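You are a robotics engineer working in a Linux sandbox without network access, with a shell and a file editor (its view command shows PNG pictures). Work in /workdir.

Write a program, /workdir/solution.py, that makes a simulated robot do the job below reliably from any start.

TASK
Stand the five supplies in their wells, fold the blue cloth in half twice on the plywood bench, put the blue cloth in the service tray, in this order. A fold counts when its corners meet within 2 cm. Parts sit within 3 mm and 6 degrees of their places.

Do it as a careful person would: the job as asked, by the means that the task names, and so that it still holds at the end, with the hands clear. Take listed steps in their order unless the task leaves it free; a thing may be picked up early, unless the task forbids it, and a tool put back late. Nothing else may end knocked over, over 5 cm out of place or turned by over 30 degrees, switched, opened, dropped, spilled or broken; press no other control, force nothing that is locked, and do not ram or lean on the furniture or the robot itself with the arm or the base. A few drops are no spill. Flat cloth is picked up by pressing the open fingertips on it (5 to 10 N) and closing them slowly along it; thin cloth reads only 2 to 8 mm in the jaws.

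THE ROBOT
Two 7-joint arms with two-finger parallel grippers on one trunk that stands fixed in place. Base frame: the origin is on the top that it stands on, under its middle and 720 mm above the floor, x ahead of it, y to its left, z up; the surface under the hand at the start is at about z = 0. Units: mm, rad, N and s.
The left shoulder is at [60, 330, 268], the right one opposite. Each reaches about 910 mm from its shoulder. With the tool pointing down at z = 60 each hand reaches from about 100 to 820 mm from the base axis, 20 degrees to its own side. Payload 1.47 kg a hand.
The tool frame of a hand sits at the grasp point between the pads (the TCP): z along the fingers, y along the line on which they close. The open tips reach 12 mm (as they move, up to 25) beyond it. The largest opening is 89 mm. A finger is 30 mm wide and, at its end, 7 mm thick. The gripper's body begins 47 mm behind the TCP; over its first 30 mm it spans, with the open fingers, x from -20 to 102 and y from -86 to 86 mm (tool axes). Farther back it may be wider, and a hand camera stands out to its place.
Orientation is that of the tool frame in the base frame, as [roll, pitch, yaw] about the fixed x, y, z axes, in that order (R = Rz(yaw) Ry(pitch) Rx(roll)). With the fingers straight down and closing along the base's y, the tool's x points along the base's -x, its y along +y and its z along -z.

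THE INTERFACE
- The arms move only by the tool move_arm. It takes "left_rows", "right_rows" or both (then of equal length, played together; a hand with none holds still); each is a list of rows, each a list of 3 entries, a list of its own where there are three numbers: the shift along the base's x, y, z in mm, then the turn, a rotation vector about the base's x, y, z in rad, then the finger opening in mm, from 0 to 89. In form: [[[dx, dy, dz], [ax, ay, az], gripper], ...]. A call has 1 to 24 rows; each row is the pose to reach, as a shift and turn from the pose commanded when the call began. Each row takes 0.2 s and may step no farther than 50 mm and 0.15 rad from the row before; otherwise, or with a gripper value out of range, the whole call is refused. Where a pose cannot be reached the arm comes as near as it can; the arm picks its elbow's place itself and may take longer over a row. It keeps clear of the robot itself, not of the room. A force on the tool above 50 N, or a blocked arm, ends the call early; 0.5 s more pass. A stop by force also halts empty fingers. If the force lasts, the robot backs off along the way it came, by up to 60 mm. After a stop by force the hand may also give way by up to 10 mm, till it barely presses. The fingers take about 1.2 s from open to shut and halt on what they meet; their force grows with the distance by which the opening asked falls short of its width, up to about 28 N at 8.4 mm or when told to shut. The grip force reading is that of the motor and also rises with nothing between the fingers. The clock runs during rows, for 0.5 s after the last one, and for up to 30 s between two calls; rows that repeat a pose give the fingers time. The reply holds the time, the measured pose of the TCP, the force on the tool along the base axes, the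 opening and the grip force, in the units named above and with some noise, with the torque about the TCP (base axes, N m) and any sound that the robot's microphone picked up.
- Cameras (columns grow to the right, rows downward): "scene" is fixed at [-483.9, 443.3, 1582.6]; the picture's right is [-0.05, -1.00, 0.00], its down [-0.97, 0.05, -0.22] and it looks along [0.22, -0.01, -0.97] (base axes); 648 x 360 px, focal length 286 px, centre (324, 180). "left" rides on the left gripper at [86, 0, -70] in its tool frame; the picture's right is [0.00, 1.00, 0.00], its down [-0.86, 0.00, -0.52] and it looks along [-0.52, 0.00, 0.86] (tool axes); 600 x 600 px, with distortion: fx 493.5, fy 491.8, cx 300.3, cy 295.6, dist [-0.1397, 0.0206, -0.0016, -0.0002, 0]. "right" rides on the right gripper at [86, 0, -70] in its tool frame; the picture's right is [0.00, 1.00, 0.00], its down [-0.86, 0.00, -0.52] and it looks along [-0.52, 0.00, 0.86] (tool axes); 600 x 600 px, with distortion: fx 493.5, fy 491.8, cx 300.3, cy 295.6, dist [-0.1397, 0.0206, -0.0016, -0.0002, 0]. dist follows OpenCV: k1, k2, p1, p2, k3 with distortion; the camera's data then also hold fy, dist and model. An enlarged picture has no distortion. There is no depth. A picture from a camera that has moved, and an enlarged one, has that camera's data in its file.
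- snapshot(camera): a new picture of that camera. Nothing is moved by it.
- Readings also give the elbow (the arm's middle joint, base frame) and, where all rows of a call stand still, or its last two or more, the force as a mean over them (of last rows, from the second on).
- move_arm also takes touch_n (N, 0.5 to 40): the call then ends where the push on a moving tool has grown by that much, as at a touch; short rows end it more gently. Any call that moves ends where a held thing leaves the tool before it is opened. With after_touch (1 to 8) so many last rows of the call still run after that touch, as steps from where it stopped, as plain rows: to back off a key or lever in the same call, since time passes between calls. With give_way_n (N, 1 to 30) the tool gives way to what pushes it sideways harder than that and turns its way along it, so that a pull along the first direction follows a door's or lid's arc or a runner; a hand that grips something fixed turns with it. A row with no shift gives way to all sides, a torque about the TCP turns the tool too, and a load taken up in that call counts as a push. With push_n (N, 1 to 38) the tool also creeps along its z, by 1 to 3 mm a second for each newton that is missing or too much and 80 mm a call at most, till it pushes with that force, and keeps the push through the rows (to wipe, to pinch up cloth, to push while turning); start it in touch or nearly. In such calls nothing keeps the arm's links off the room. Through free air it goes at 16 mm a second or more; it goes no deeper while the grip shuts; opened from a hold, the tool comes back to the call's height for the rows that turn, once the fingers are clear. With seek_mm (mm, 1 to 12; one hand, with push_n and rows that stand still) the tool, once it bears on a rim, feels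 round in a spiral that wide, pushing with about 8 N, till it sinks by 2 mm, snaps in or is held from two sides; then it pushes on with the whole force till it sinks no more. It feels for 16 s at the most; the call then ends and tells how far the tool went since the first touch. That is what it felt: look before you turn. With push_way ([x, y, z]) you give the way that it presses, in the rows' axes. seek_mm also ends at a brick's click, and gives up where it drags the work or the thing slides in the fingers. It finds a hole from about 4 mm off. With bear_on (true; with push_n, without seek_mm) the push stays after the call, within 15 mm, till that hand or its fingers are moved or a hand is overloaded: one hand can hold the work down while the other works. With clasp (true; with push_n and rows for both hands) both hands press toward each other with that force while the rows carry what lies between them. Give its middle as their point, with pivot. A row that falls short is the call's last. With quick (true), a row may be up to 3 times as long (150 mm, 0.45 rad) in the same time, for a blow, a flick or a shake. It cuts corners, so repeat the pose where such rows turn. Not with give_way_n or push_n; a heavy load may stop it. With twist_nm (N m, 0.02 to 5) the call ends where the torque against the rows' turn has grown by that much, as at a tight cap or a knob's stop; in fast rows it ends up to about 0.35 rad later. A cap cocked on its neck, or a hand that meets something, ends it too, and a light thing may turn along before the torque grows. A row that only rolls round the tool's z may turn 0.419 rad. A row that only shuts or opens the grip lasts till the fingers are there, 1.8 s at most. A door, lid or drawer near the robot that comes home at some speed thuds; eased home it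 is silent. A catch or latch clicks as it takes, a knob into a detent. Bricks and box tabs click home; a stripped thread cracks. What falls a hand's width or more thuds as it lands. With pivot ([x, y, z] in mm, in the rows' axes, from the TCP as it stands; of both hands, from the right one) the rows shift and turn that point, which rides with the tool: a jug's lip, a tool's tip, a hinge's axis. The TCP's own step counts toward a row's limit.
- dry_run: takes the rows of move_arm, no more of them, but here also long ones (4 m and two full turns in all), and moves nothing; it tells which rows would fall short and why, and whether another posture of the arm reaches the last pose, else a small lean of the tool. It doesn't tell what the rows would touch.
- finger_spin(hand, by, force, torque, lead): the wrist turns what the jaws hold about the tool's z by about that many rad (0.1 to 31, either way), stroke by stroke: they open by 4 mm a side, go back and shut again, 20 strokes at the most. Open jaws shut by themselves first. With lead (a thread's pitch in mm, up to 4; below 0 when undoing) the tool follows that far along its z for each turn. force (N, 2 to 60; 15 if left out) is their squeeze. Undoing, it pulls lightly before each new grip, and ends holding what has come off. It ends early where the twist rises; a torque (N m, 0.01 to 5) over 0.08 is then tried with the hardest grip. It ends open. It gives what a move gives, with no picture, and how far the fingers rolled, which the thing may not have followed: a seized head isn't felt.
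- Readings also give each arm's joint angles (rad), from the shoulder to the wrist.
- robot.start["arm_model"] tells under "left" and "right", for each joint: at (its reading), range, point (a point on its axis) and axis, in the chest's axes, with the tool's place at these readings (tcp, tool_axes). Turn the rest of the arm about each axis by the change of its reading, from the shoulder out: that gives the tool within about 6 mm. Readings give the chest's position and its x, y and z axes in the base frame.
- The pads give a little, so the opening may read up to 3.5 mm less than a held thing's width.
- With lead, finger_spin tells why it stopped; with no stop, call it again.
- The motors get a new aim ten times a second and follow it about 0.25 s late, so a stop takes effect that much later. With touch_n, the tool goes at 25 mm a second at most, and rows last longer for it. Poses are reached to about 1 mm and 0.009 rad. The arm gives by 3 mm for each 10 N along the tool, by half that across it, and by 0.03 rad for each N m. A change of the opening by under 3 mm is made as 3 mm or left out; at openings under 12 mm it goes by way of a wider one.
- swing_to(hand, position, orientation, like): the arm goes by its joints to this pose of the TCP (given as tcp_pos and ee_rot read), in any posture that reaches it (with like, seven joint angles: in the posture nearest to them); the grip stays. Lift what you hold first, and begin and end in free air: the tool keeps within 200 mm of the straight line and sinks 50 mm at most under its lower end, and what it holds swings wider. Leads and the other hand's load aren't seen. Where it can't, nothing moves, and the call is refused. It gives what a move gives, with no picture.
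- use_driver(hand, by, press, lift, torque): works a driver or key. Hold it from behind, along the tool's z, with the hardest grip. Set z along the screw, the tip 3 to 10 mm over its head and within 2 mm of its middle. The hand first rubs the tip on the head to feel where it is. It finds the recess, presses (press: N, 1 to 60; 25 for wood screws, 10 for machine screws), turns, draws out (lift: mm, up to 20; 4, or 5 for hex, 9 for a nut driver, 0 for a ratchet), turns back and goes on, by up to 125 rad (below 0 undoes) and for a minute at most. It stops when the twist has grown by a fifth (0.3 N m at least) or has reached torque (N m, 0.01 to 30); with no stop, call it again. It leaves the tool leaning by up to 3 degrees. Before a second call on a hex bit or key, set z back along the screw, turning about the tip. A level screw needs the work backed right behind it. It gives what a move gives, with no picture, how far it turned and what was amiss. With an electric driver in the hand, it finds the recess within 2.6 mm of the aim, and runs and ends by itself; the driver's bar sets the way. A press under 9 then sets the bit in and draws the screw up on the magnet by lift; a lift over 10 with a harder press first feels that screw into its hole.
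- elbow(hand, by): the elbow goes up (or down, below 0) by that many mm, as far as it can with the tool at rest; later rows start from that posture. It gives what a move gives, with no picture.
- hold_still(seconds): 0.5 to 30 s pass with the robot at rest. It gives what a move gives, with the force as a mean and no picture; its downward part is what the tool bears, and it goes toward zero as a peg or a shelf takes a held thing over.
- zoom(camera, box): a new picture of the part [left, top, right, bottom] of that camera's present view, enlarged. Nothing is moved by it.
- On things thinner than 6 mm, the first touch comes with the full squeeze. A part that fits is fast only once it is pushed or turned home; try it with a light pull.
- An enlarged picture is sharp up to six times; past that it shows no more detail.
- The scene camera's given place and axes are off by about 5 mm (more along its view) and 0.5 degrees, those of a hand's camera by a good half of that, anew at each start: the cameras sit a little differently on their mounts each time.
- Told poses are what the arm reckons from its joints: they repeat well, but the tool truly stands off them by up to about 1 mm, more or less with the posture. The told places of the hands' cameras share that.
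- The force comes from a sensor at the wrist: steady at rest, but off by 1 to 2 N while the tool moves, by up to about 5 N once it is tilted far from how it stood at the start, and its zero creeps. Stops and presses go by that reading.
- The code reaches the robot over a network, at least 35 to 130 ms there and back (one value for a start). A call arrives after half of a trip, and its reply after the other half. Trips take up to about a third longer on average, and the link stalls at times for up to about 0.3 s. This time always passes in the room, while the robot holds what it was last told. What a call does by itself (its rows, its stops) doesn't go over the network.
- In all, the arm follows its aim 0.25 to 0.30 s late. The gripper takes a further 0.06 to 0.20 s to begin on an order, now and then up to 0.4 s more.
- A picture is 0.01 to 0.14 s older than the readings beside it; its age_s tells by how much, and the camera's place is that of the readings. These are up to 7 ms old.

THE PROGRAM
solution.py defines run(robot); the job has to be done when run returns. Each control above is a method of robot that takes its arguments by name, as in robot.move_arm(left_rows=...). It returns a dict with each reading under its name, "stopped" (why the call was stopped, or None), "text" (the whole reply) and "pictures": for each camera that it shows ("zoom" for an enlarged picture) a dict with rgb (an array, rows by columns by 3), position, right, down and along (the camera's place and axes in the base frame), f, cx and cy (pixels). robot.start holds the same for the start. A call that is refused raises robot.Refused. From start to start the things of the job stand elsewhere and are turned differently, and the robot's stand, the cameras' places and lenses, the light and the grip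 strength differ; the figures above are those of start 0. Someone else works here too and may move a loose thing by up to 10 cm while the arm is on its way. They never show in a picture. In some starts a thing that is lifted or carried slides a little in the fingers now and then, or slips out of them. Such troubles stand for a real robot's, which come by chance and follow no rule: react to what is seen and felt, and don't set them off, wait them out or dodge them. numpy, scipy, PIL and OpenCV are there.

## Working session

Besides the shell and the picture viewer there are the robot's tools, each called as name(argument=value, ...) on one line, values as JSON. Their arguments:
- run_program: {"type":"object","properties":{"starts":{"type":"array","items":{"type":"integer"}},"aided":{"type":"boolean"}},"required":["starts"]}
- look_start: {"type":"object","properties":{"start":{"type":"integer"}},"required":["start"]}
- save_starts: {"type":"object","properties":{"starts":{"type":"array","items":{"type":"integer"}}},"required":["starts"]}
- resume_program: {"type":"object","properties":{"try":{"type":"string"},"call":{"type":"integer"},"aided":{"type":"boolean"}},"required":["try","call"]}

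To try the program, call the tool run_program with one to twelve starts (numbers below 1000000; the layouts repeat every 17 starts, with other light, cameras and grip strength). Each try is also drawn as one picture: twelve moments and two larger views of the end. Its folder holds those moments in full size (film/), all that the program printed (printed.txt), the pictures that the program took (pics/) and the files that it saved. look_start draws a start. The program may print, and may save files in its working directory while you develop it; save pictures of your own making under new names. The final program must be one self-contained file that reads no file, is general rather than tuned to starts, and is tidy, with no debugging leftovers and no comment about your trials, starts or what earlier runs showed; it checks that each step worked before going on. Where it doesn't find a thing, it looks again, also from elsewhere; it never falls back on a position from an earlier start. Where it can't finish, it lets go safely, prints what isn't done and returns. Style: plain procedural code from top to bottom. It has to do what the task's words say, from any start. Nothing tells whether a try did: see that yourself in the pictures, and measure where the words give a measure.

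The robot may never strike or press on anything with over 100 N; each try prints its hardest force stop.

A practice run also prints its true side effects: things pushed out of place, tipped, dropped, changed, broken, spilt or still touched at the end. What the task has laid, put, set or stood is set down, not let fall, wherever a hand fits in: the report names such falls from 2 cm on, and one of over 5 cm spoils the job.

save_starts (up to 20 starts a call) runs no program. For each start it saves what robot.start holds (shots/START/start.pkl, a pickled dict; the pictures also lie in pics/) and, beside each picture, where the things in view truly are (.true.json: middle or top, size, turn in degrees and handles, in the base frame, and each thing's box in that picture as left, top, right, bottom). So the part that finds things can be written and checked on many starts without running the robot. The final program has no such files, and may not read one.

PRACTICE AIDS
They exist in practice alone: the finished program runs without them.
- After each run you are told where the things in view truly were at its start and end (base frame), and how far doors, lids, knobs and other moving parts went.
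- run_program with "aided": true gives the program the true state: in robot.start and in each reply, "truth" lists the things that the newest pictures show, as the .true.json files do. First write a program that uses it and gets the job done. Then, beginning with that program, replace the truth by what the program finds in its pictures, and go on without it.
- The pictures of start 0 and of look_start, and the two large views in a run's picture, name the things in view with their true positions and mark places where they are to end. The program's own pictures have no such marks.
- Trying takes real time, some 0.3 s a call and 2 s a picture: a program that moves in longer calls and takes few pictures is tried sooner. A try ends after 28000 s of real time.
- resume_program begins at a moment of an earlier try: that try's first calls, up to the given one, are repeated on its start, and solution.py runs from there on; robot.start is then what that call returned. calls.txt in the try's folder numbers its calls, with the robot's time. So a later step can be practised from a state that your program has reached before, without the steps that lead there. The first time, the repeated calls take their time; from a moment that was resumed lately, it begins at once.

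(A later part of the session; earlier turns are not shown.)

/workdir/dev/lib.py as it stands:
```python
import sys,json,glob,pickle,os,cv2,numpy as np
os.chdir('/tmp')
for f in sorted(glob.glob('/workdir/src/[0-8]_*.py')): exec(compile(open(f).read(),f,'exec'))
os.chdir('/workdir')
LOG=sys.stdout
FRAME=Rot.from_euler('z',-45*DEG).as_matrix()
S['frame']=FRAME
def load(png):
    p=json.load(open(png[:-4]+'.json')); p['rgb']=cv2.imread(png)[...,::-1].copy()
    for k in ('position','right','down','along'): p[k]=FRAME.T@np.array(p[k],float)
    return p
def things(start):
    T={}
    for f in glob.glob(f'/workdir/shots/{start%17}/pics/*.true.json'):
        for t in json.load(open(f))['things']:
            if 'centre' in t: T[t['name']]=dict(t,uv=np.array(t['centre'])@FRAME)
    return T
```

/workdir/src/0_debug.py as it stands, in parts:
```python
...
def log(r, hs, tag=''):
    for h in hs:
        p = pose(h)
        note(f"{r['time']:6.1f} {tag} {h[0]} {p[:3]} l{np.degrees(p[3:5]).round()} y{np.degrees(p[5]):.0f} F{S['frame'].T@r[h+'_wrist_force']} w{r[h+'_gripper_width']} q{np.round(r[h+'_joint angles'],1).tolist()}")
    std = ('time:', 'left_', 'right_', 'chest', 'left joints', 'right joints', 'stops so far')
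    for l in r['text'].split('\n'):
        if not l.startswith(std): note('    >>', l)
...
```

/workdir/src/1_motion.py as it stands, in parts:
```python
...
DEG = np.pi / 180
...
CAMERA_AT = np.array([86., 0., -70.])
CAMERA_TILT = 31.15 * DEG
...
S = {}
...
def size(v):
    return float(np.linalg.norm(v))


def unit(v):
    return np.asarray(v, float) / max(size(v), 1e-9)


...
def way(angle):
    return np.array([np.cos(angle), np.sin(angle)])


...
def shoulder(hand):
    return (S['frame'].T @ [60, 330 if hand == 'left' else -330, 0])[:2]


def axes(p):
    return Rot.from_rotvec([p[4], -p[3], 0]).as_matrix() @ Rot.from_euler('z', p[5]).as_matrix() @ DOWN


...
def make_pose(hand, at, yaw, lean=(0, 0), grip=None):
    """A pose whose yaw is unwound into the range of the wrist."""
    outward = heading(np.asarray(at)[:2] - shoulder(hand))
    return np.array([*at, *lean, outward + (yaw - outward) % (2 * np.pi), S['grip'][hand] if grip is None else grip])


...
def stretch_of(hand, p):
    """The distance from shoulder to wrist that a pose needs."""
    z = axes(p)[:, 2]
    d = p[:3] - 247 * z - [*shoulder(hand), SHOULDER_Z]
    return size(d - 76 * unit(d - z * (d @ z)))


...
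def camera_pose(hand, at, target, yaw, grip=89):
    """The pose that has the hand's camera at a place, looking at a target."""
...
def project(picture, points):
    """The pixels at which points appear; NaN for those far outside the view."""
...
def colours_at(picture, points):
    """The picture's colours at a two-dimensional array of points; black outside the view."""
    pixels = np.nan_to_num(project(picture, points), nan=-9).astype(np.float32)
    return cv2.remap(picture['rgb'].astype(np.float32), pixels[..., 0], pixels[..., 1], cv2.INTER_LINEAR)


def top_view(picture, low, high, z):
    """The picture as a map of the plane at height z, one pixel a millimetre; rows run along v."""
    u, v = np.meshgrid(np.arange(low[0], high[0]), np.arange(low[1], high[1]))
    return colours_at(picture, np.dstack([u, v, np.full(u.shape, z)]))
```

View /tmp/m.png

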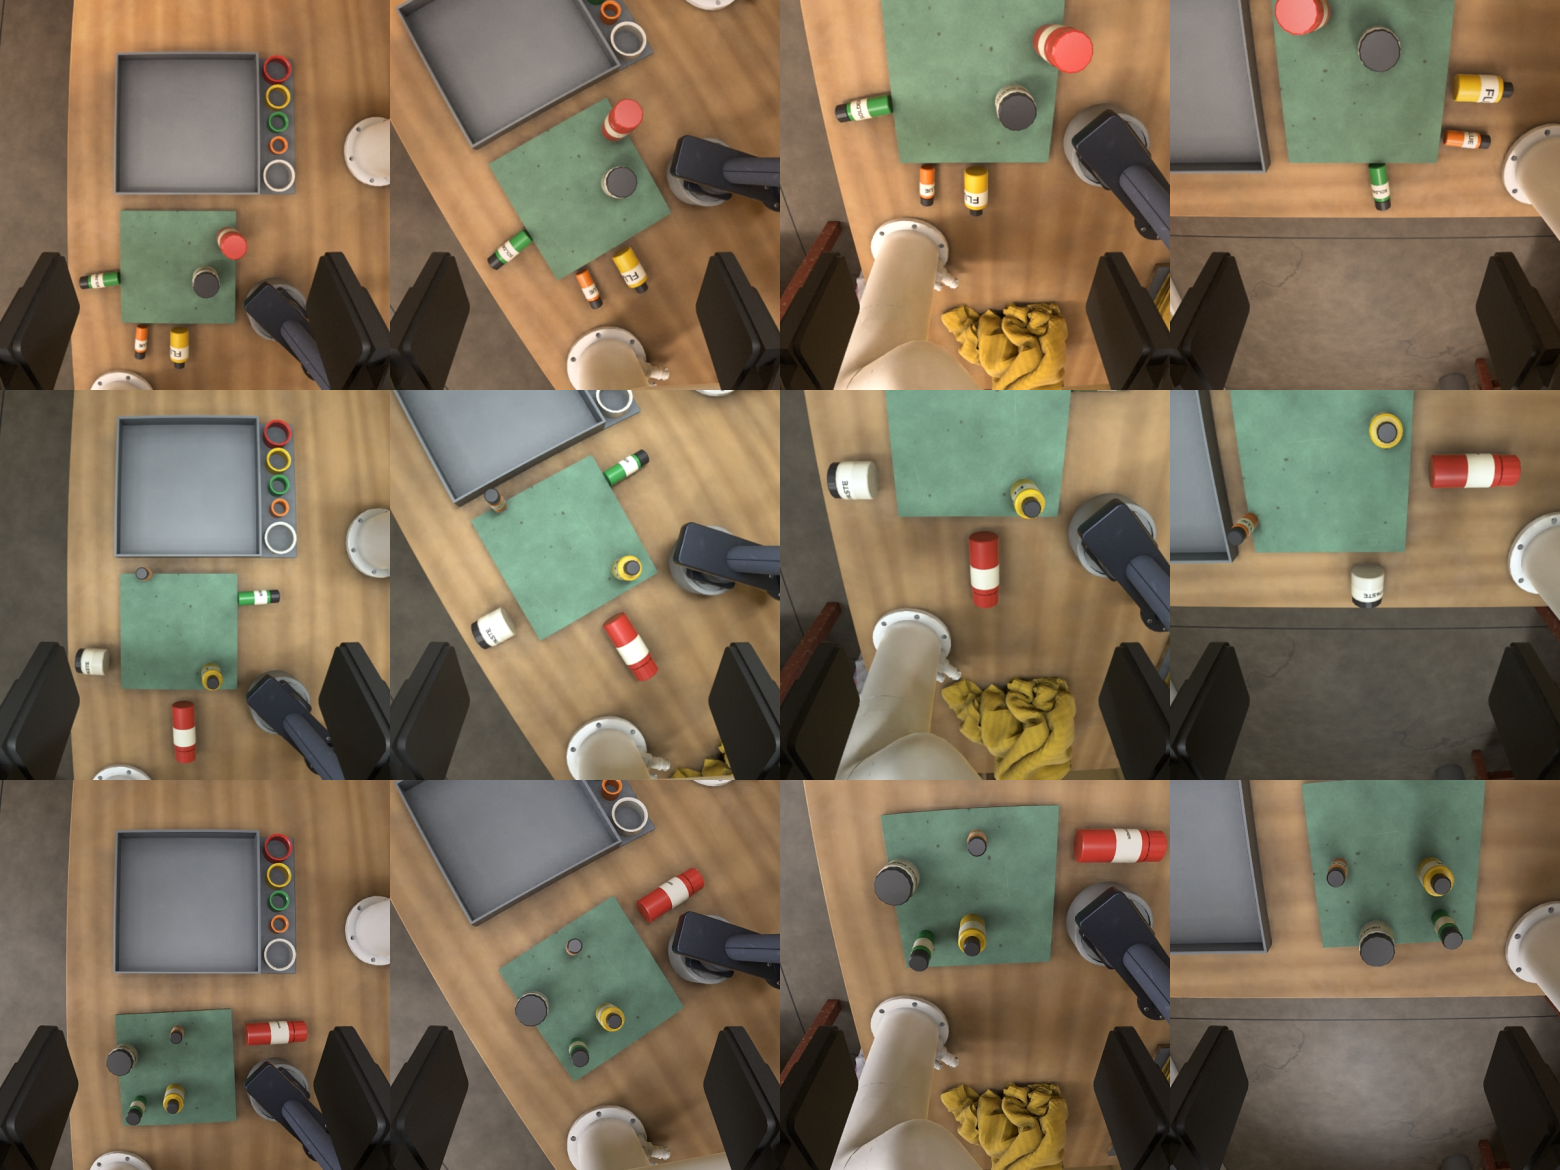

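```bash
cd /workdir && cat > /tmp/r7.py <<'EOF'
exec(open('/workdir/dev/lib.py').read())
N={'spray':'contact spray can','flux':'flux bottle','solder':'solder tube','glue':'glue tube','paste':'paste jar'}
rows=[]
for key,starts in (('spray',(8,12,4,0)),('flux',(2,3,4,7)),('solder',(2,8,4,11)),('glue',(4,7,8,5)),('paste',(8,0,4,16))):
    ims=[]
    for s in starts:
        f=glob.glob(f'runs/02[89]_start{s}/K*_{key}.pkl')[0]; k=pickle.load(open(f,'rb')); p=k['picture']
        t=[t for t in k['truth'] if t['name']==N[key]][0]; c=np.array(t['centre'])@FRAME
        if s==starts[0]: print(t)
        if t['tilt']: a=way((t['yaw']+45)*DEG); a=np.array([*a,0]); b=np.array([-a[1],a[0],0])
        else:
            a=np.array([0,0,1.]); b=unit(np.cross(a,c-p['position']))
        x,y=np.meshgrid(np.arange(-60,60,1/3),np.arange(-32,32,1/3))
        im=colours_at(p,c+x[...,None]*a+y[...,None]*b)[...,::-1].astype(np.uint8).copy()
        for i in range(0,360,30): im[:6,i]=255
        ims.append(im)
    rows.append(np.hstack(ims))
cv2.imwrite('/tmp/m.png',np.vstack(rows))
EOF
python3 /tmp/r7.py
```

```text
{'name': 'contact spray can', 'centre': [76.0, 152.0, 19.0], 'size': [38.0, 38.0, 100.0], 'yaw': -132.0, 'tilt': 90, 'foot_top_z': [-7.0, 45.0]}
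{'name': 'flux bottle', 'centre': [65.0, 171.0, 16.0], 'size': [32.0, 32.0, 70.0], 'yaw': 45.0, 'tilt': 90, 'foot_top_z': [-6.0, 38.0]}
{'name': 'solder tube', 'centre': [249.0, 184.0, 12.0], 'size': [24.0, 24.0, 70.0], 'yaw': -36.0, 'tilt': 90, 'foot_top_z': [-3.0, 28.0]}
{'name': 'glue tube', 'centre': [131.0, -85.0, 10.0], 'size': [20.0, 20.0, 60.0], 'yaw': 129.0, 'tilt': 90, 'foot_top_z': [-4.0, 24.0]}
{'name': 'paste jar', 'centre': [273.0, 175.0, 22.0], 'size': [44.0, 44.0, 48.0], 'yaw': -47.0, 'tilt': 90, 'foot_top_z': [-9.0, 52.0]}
```

View /tmp/m.png

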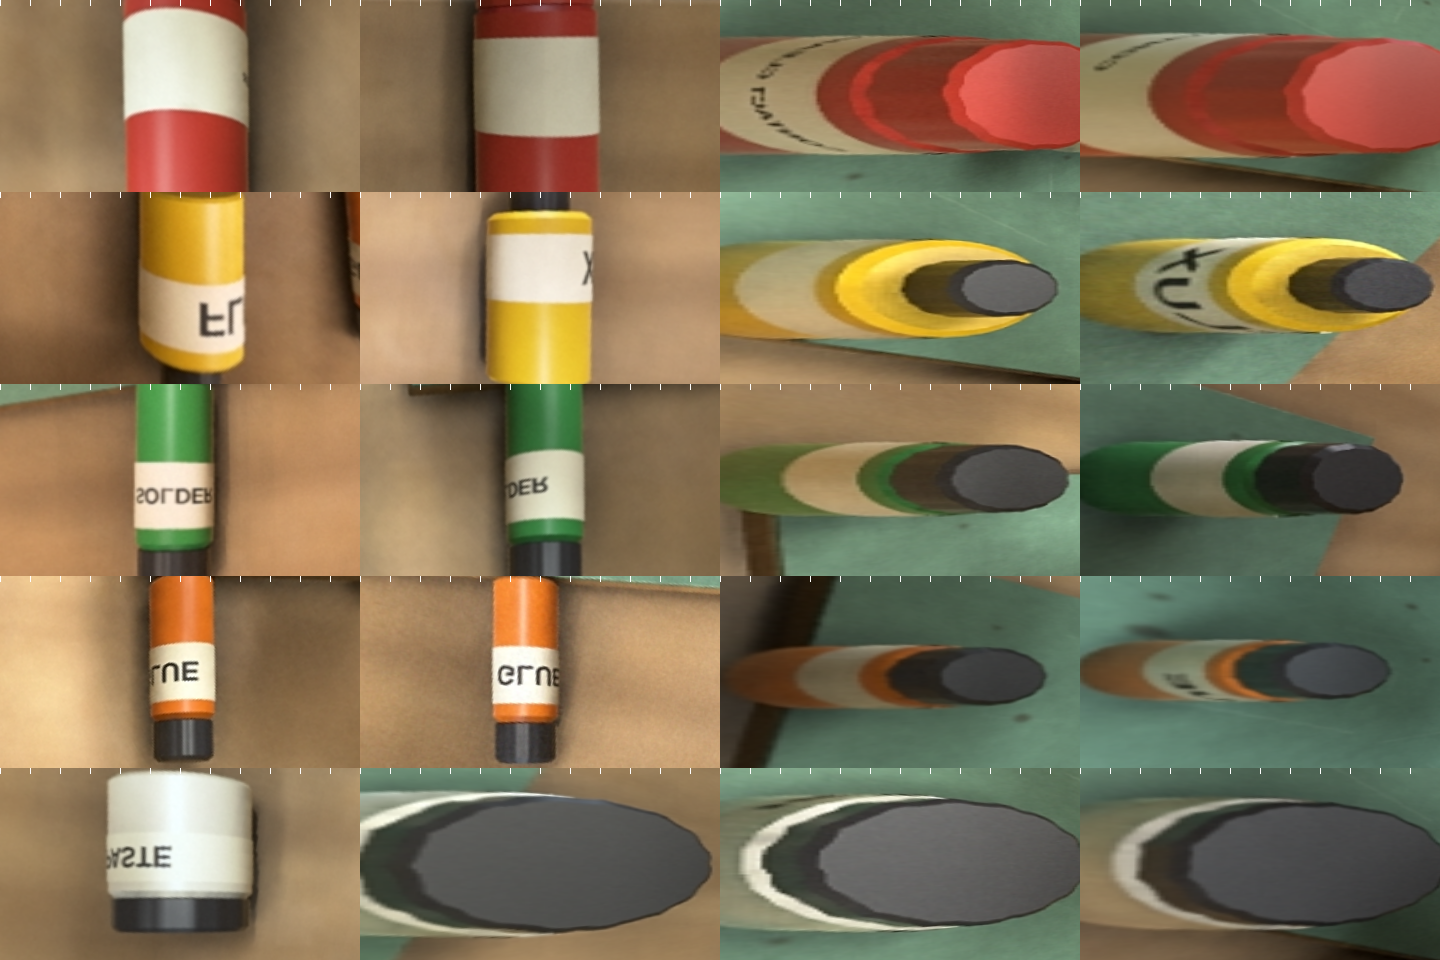

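```bash
cd /workdir && cat > /tmp/r8.py <<'EOF'
exec(open('/workdir/dev/lib.py').read())
N={'spray':'contact spray can','flux':'flux bottle','solder':'solder tube','glue':'glue tube','paste':'paste jar'}
rows=[]
for key,starts in (('spray',(12,11)),('flux',(3,14)),('solder',(2,8)),('glue',(4,7)),('paste',(8,8))):
    ims=[]
    for s in starts:
        f=glob.glob(f'runs/02[89]_start{s}/K*_{key}.pkl')[0]; k=pickle.load(open(f,'rb')); p=k['picture']
        t=[t for t in k['truth'] if t['name']==N[key]][0]; c=np.array(t['centre'])@FRAME
        m=np.array([t for t in k['truth'] if t['name']=='supplies mat'][0]['centre'])@FRAME
        a=way((t['yaw']-45)*DEG); a=a*np.sign(a@(c-m)[:2]); a=np.array([*a,0]); e1=p['position']-c; e1=unit(e1-a*(a@e1)); b=np.cross(a,e1)
        H=t['size'][2]; r=t['size'][0]/2
        x,y=np.meshgrid(np.arange(-10,110,1/6),np.arange(-27,27,1/4))
        up=np.sqrt(np.clip(r*r-y*y,0,None))
        im=colours_at(p,c+(x[...,None]-H/2)*a+y[...,None]*b+up[...,None]*e1)[...,::-1].astype(np.uint8).copy()
        for i in range(0,720,60): im[:12,i]=255; im[:5,i+30]=255
        for i in range(8,216,20): im[i,:8]=255
        ims.append(im)
    rows.append(np.hstack(ims))
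cv2.imwrite('/tmp/m.png',np.vstack(rows))
EOF
python3 /tmp/r8.py
```

```text
(no output)
```

View /tmp/m.png

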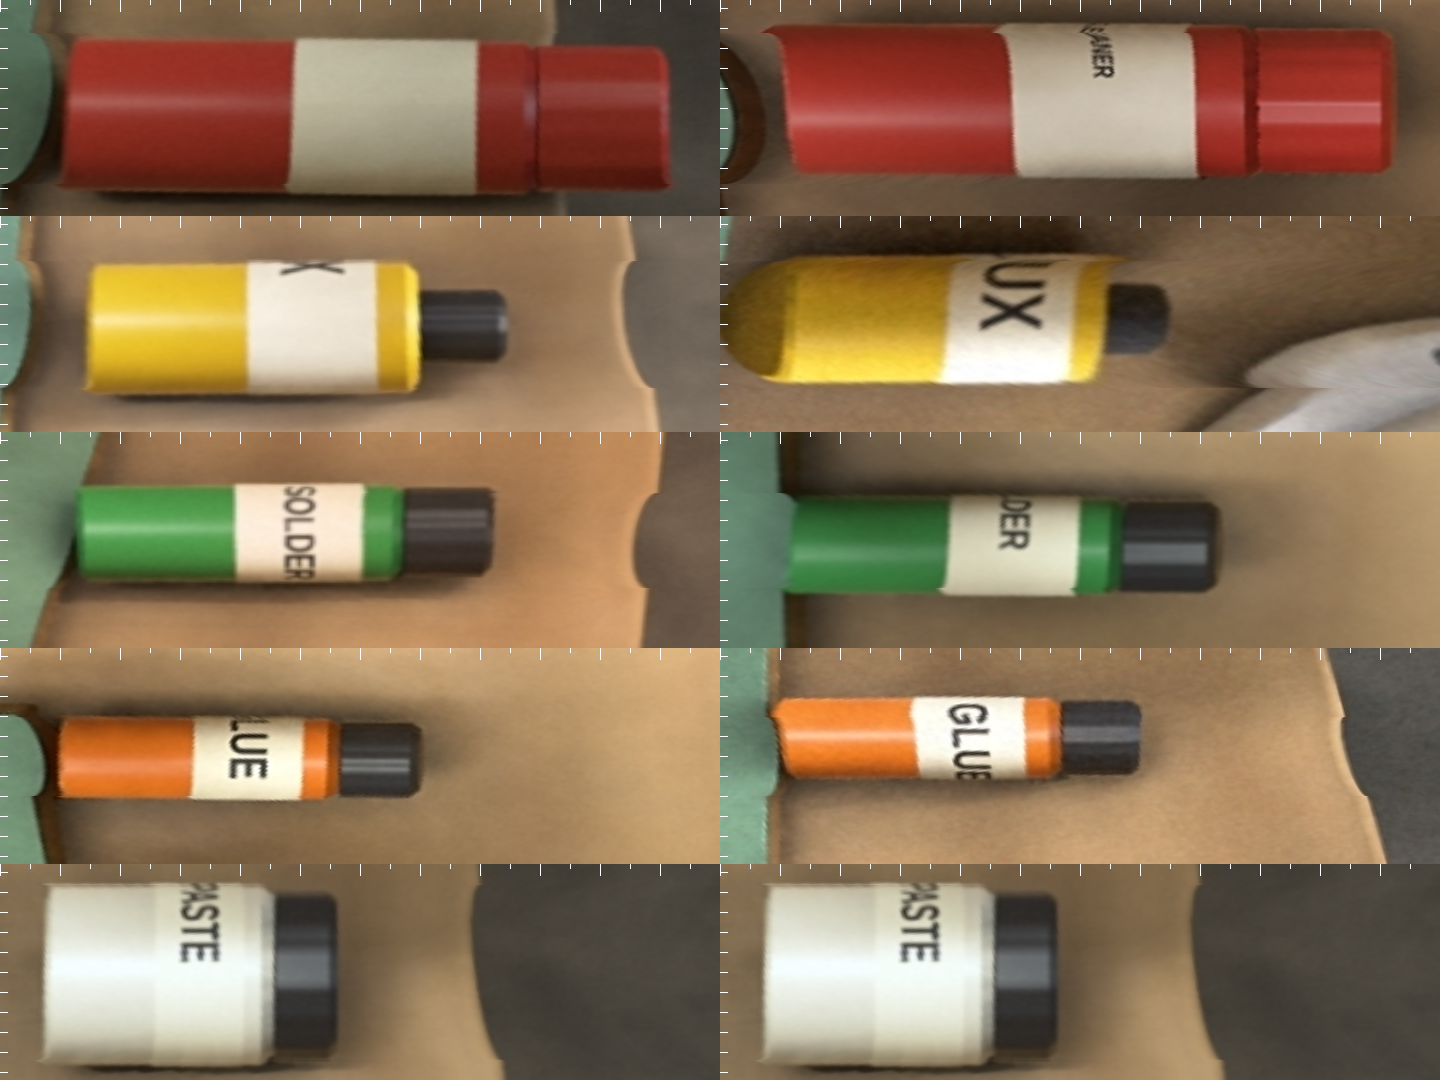

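```bash
cd /workdir && cat > dev/data.py <<'EOF'
exec(open('/workdir/dev/lib.py').read())
NAMES={'spray':'contact spray can','flux':'flux bottle','solder':'solder tube','glue':'glue tube','paste':'paste jar'}
def dataset():
    for d in sorted(glob.glob('runs/02[89]_start*')):
        ks=[(os.path.basename(f)[4:-4],pickle.load(open(f,'rb'))) for f in sorted(glob.glob(d+'/K*.pkl'))]
        T={}
        for tag,k in ks:
            for t in k['truth']:
                if 'tilt' in t: T[t['name']]=t
        m=np.array(T['supplies mat']['centre'])@FRAME; items={}
        for key,n in NAMES.items():
            t=T[n]; c=np.array(t['centre'])@FRAME
            if t['tilt']: a=way((t['yaw']-45)*DEG); a=way((t['yaw']+45)*DEG) if abs(a@unit((c-m)[:2]))<0.6 else a; a=np.array([*a*np.sign(a@(c-m)[:2]),0])
            else: a=np.array([0,0,1.])
            items[key]=(c,a,t['size'][0],t['size'][2])
        yield d,ks,items,m,ks[0][1]['tray']
EOF
cat > /tmp/r9.py <<'EOF'
exec(open('/workdir/dev/data.py').read())
import collections
np.set_printoptions(precision=2,suppress=True)
st=collections.defaultdict(list)
for d,ks,items,m,tray in dataset():
    p0=ks[0][1]['picture']; grey=np.median(top_view(p0,tray+[-90,-50],tray+[90,120],4.).reshape(-1,3),0)
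    print(d[-7:],grey,end='; ')
    def add(key,p,pts):
        c=colours_at(p,np.array(pts)[None])[0]; c=c[c.sum(1)>0]
        if len(c): 
            l=np.log((np.median(c,0)+4)/(grey+4)); st[key].append([l[0]-l[1],l[2]-l[1],l.max()])
    for tag,k in ks[:9]:
        p=k['picture']
        add('mat',p,[[*(m[:2]+[x,y]),12] for x in range(-80,81,20) for y in range(-80,81,20)])
        if tag=='over': add('wood',p,[[*(m[:2]+[x,y]),0] for x in range(-100,101,20) for y in (125,135)])
        for key,(c,a,D,H) in items.items():
            if tag not in ('over',key): continue
            px=project(p,c)
            if not (130<px[0]<470 and 30<px[1]<560): continue
            e1=p['position']-c; cosv=unit(e1)@a; e1=unit(e1-a*(a@e1)); e2=np.cross(a,e1); lie='L' if a[2]<.5 else 'S'
            if abs(cosv)<0.93:
                for part,h in ((key,.2),('label',.53)):
                    add(part+lie,p,[c+a*H*(h-.5)+D/2*(e1*np.cos(f)+e2*np.sin(f)) for f in (-.7,-.35,0,.35,.7)])
            if lie=='S': add(('redtop' if key=='spray' else 'captop'),p,[c+a*H/2])
            elif key!='spray': add('capL',p,[c+a*H*.4+8*(e1*np.cos(f)+e2*np.sin(f)) for f in (-.6,0,.6)])
print()
for k,v in sorted(st.items()):
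    v=np.array(v); print(f'{k:8s}',len(v),*[np.percentile(v[:,i],[5,50,95]) for i in range(3)])
EOF
python3 /tmp/r9.py
```

```text
_start0 [152.94 158.85 154.53]; _start1 [126.49 125.84 124.19]; start11 [126.29 127.69 131.88]; _start2 [142.51 135.84 130.83]; _start3 [153.12 158.   168.99]; _start4 [180.98 186.96 185.97]; _start5 [179.28 196.13 207.59]; _start7 [143.25 144.93 146.  ]; _start8 [148.   157.   160.86]; start12 [103.67 106.64 104.22]; start14 [132.62 138.88 148.57]; start15 [158.97 164.26 166.85]; start16 [146.65 152.07 155.32]; 
capL     47 [0.03 0.09 0.23] [-0.55 -0.07 -0.02] [-1.2  -0.8  -0.38]
captop   191 [0.02 0.04 0.06] [-0.04 -0.01  0.01] [-0.94 -0.51 -0.14]
fluxL    15 [0.16 0.22 0.28] [-1.54 -1.41 -1.1 ] [0.29 0.43 0.57]
fluxS    23 [-0.13  0.16  0.21] [-1.1  -0.88 -0.4 ] [-0.58 -0.36 -0.04]
glueL    20 [0.42 0.63 0.69] [-1.1  -0.88 -0.67] [0.18 0.44 0.56]
glueS    11 [0.14 0.39 0.52] [-0.65 -0.51 -0.32] [-0.74 -0.34 -0.07]
labelL   60 [0.02 0.06 0.11] [-0.18 -0.11 -0.04] [0.03 0.42 0.56]
labelS   81 [0.02 0.09 0.2 ] [-0.46 -0.27 -0.2 ] [-0.47 -0.13  0.11]
mat      117 [-0.22 -0.2  -0.1 ] [-0.21 -0.19 -0.17] [-0.33 -0.09  0.08]
pasteL   4 [0.05 0.05 0.06] [-0.11 -0.08 -0.03] [0.39 0.44 0.52]
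pasteS   20 [-0.13  0.    0.08] [-0.29 -0.22 -0.18] [-0.64 -0.38  0.  ]
redtop   40 [0.29 0.78 1.05] [-0.18 -0.1  -0.03] [0.02 0.34 0.5 ]
solderL  8 [-0.7  -0.65 -0.55] [-0.66 -0.64 -0.6 ] [-0.18  0.11  0.18]
solderS  15 [-0.62 -0.52 -0.05] [-0.68 -0.57 -0.39] [-0.91 -0.71 -0.59]
sprayL   13 [0.99 1.08 1.15] [-0.27 -0.23 -0.15] [0.03 0.24 0.48]
sprayS   12 [0.42 0.61 0.8 ] [-0.42 -0.31 -0.22] [-0.64 -0.4  -0.33]
wood     52 [0.21 0.23 0.27] [-0.35 -0.31 -0.29] [0.   0.18 0.31]
```

```bash
cd /workdir && cat > /tmp/r10.py <<'EOF'
exec(open('/workdir/dev/lib.py').read())
np.set_printoptions(precision=2,suppress=True)
S['grip']={'left':89,'right':89}
OFF=np.array([-91.5,-39.5,.5,44.5,94.5]); c,s=np.cos(CAMERA_TILT),np.sin(CAMERA_TILT)
def pic(p):
    R=axes(p); return dict(position=p[:3]+R@CAMERA_AT,right=R[:,1],down=R@[-c,0,-s],along=R@[-s,0,c],f=493.5,cx=300,cy=296,dist=[-.14,.02,0,0,0])
def corrected(p,x):
    R=np.array([p['right'],p['down'],p['along']]).T
    R2=R@Rot.from_rotvec(x[3:]).as_matrix()
    return dict(p,position=p['position']+R@x[:3],right=R2[:,0],down=R2[:,1],along=R2[:,2])
def err(p,x,pt):
    px=project(p,pt); return size(least_squares(lambda d:project(corrected(p,x),pt+[*d,0])-px,[0,0]).x)
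def trial(hand,w,poses,tests):
    P=np.array([[w[0]+o,w[1],24] for o in OFF]); rng=np.random.default_rng(0); E=[]
    for p in poses:
        px=project(pic(p),P); ok=(px>45).all(1)&(px<555).all(1)&~((px[:,1]>350)&(abs(px[:,0]-300)>140))
        wr=p[:3]-247*axes(p)[:,2]
        print('   tcp',p[:3].round(),'yaw',round(p[5]/DEG),'wrist',wr.round(),'r',round(size(wr[:2]-shoulder(hand))),'stretch',round(stretch_of(hand,p)),'rings',ok.sum())
    for it in range(25):
        obs=[]
        for p in poses:
            q=pic(p); px=project(corrected(q,rng.normal(0,1,6)*[.4,.4,.4,.001,.001,.001]),P)+rng.normal(0,.15,(5,2))
            ok=(px>45).all(1)&(px<555).all(1)&~((px[:,1]>350)&(abs(px[:,0]-300)>140)); obs.append((q,ok,px))
        x0=rng.normal(0,1,6)*[2,2,3,.003,.003,.003]
        def res(x):
            Q=np.array([[*(w+x[6:8]+way(x[8])*o),24] for o in OFF])
            return np.r_[np.concatenate([(project(corrected(q,x[:6]),Q)-px)[ok].ravel()*size(q['position']-Q[2])/493/0.8 for q,ok,px in obs]),(x[:6]-x0)/[2,2,3,.003,.003,.003]]
        x=least_squares(res,np.zeros(9),x_scale='jac').x
        E.append([err(pic(p),x[:6],np.array(pt,float)) for p,pt in tests]+[size(x[6:8])])
    print(hand,'rms',np.sqrt(np.mean(np.square(E),0)))
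w=np.array([370.,-2]); W=[*w,24]
cp=lambda h,du,dv,z,yaw:camera_pose(h,np.array([w[0]+du,w[1]+dv,z]),W,yaw*DEG)
mp=lambda h,du,dv,z,yaw:make_pose(h,(w[0]+du,w[1]+dv,z),yaw*DEG)
over=camera_pose('left',np.array([200.,140,560]),[200,140,0],np.pi)
tl=[(make_pose('left',(100,170,130),np.pi),(100,170,70)),(over,(50,200,40)),(mp('left',0,20,170,270),(*w,24))]
trial('left',w,[over,mp('left',0,20,170,270),cp('left',0,60,280,100),cp('left',-20,20,280,190)],tl)
trial('left',w,[over,mp('left',0,20,170,270),cp('left',0,60,250,100),cp('left',0,180,200,270)],tl)
trial('left',w,[over,mp('left',0,20,170,270),cp('left',0,60,250,100),cp('left',-140,60,220,190),cp('left',0,180,200,270)],tl)
top=camera_pose('right',np.array([700.,150,590]),[700,150,0],np.pi); top2=camera_pose('right',np.array([700.,150,400]),[700,150,0],np.pi)
tr=[(top,(700,150,0)),(top,(550,330,0)),(top2,(550,330,0))]
trial('right',w,[cp('right',100,130,300,80),cp('right',130,160,300,170),cp('right',130,130,300,330)],tr)
trial('right',w,[cp('right',40,100,280,90),cp('right',200,200,280,180),cp('right',120,100,280,350),cp('right',200,260,450,250)],tr)
trial('right',w,[cp('right',40,100,250,90),cp('right',120,100,250,350),cp('right',200,260,450,240)],tr)
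EOF
python3 /tmp/r10.py
```

```text
   tcp [163. 140. 456.] yaw 180 wrist [ 35. 140. 667.] r 263 stretch 413 rings 5
   tcp [370.  18. 170.] yaw 270 wrist [370.  18. 417.] r 617 stretch 561 rings 5
   tcp [363.  70. 170.] yaw 101 wrist [341. 241. 347.] r 533 stretch 463 rings 5
   tcp [321.   3. 174.] yaw 192 wrist [180.  -3. 376.] r 464 stretch 403 rings 5
left rms [0.58 1.03 0.41 0.38]
   tcp [163. 140. 456.] yaw 180 wrist [ 35. 140. 667.] r 263 stretch 413 rings 5
   tcp [370.  18. 170.] yaw 270 wrist [370.  18. 417.] r 617 stretch 561 rings 5
   tcp [363.  67. 140.] yaw 101 wrist [340. 242. 312.] r 532 stretch 458 rings 5
   tcp [370.  77. 154.] yaw 270 wrist [370. 139. 393.] r 577 stretch 516 rings 5
left rms [0.51 1.06 0.35 0.37]
   tcp [163. 140. 456.] yaw 180 wrist [ 35. 140. 667.] r 263 stretch 413 rings 5
   tcp [370.  18. 170.] yaw 270 wrist [370.  18. 417.] r 617 stretch 561 rings 5
   tcp [363.  67. 140.] yaw 101 wrist [340. 242. 312.] r 532 stretch 458 rings 5
   tcp [259.  20. 120.] yaw 204 wrist [ 36.  27. 226.] r 337 stretch 288 rings 5
   tcp [370.  77. 154.] yaw 270 wrist [370. 139. 393.] r 577 stretch 516 rings 5
left rms [0.51 1.02 0.39 0.39]
   tcp [439. 119. 194.] yaw 89 wrist [509. 320. 320.] r 562 stretch 535 rings 5
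   tcp [426. 122. 225.] yaw 174 wrist [389. 261. 426.] r 466 stretch 445 rings 5
   tcp [490.  66. 209.] yaw 318 wrist [677.  77. 369.] r 483 stretch 449 rings 5
right rms [1.   1.35 0.97 0.49]
   tcp [393.  95. 170.] yaw 94 wrist [416. 291. 320.] r 502 stretch 468 rings 5
   tcp [483. 155. 225.] yaw 180 wrist [485. 307. 420.] r 541 stretch 516 rings 5
   tcp [482.  52. 179.] yaw 338 wrist [682.  84. 321.] r 490 stretch 452 rings 5
   tcp [525. 177. 388.] yaw 251 wrist [584. 176. 628.] r 479 stretch 548 rings 5
right rms [0.84 1.19 0.87 0.38]
   tcp [391.  91. 141.] yaw 95 wrist [416. 292. 282.] r 503 stretch 465 rings 5
   tcp [478.  48. 152.] yaw 336 wrist [683.  82. 284.] r 491 stretch 448 rings 5
   tcp [518. 181. 390.] yaw 240 wrist [553. 191. 634.] r 472 stretch 545 rings 5
right rms [1.02 1.35 0.94 0.59]
```

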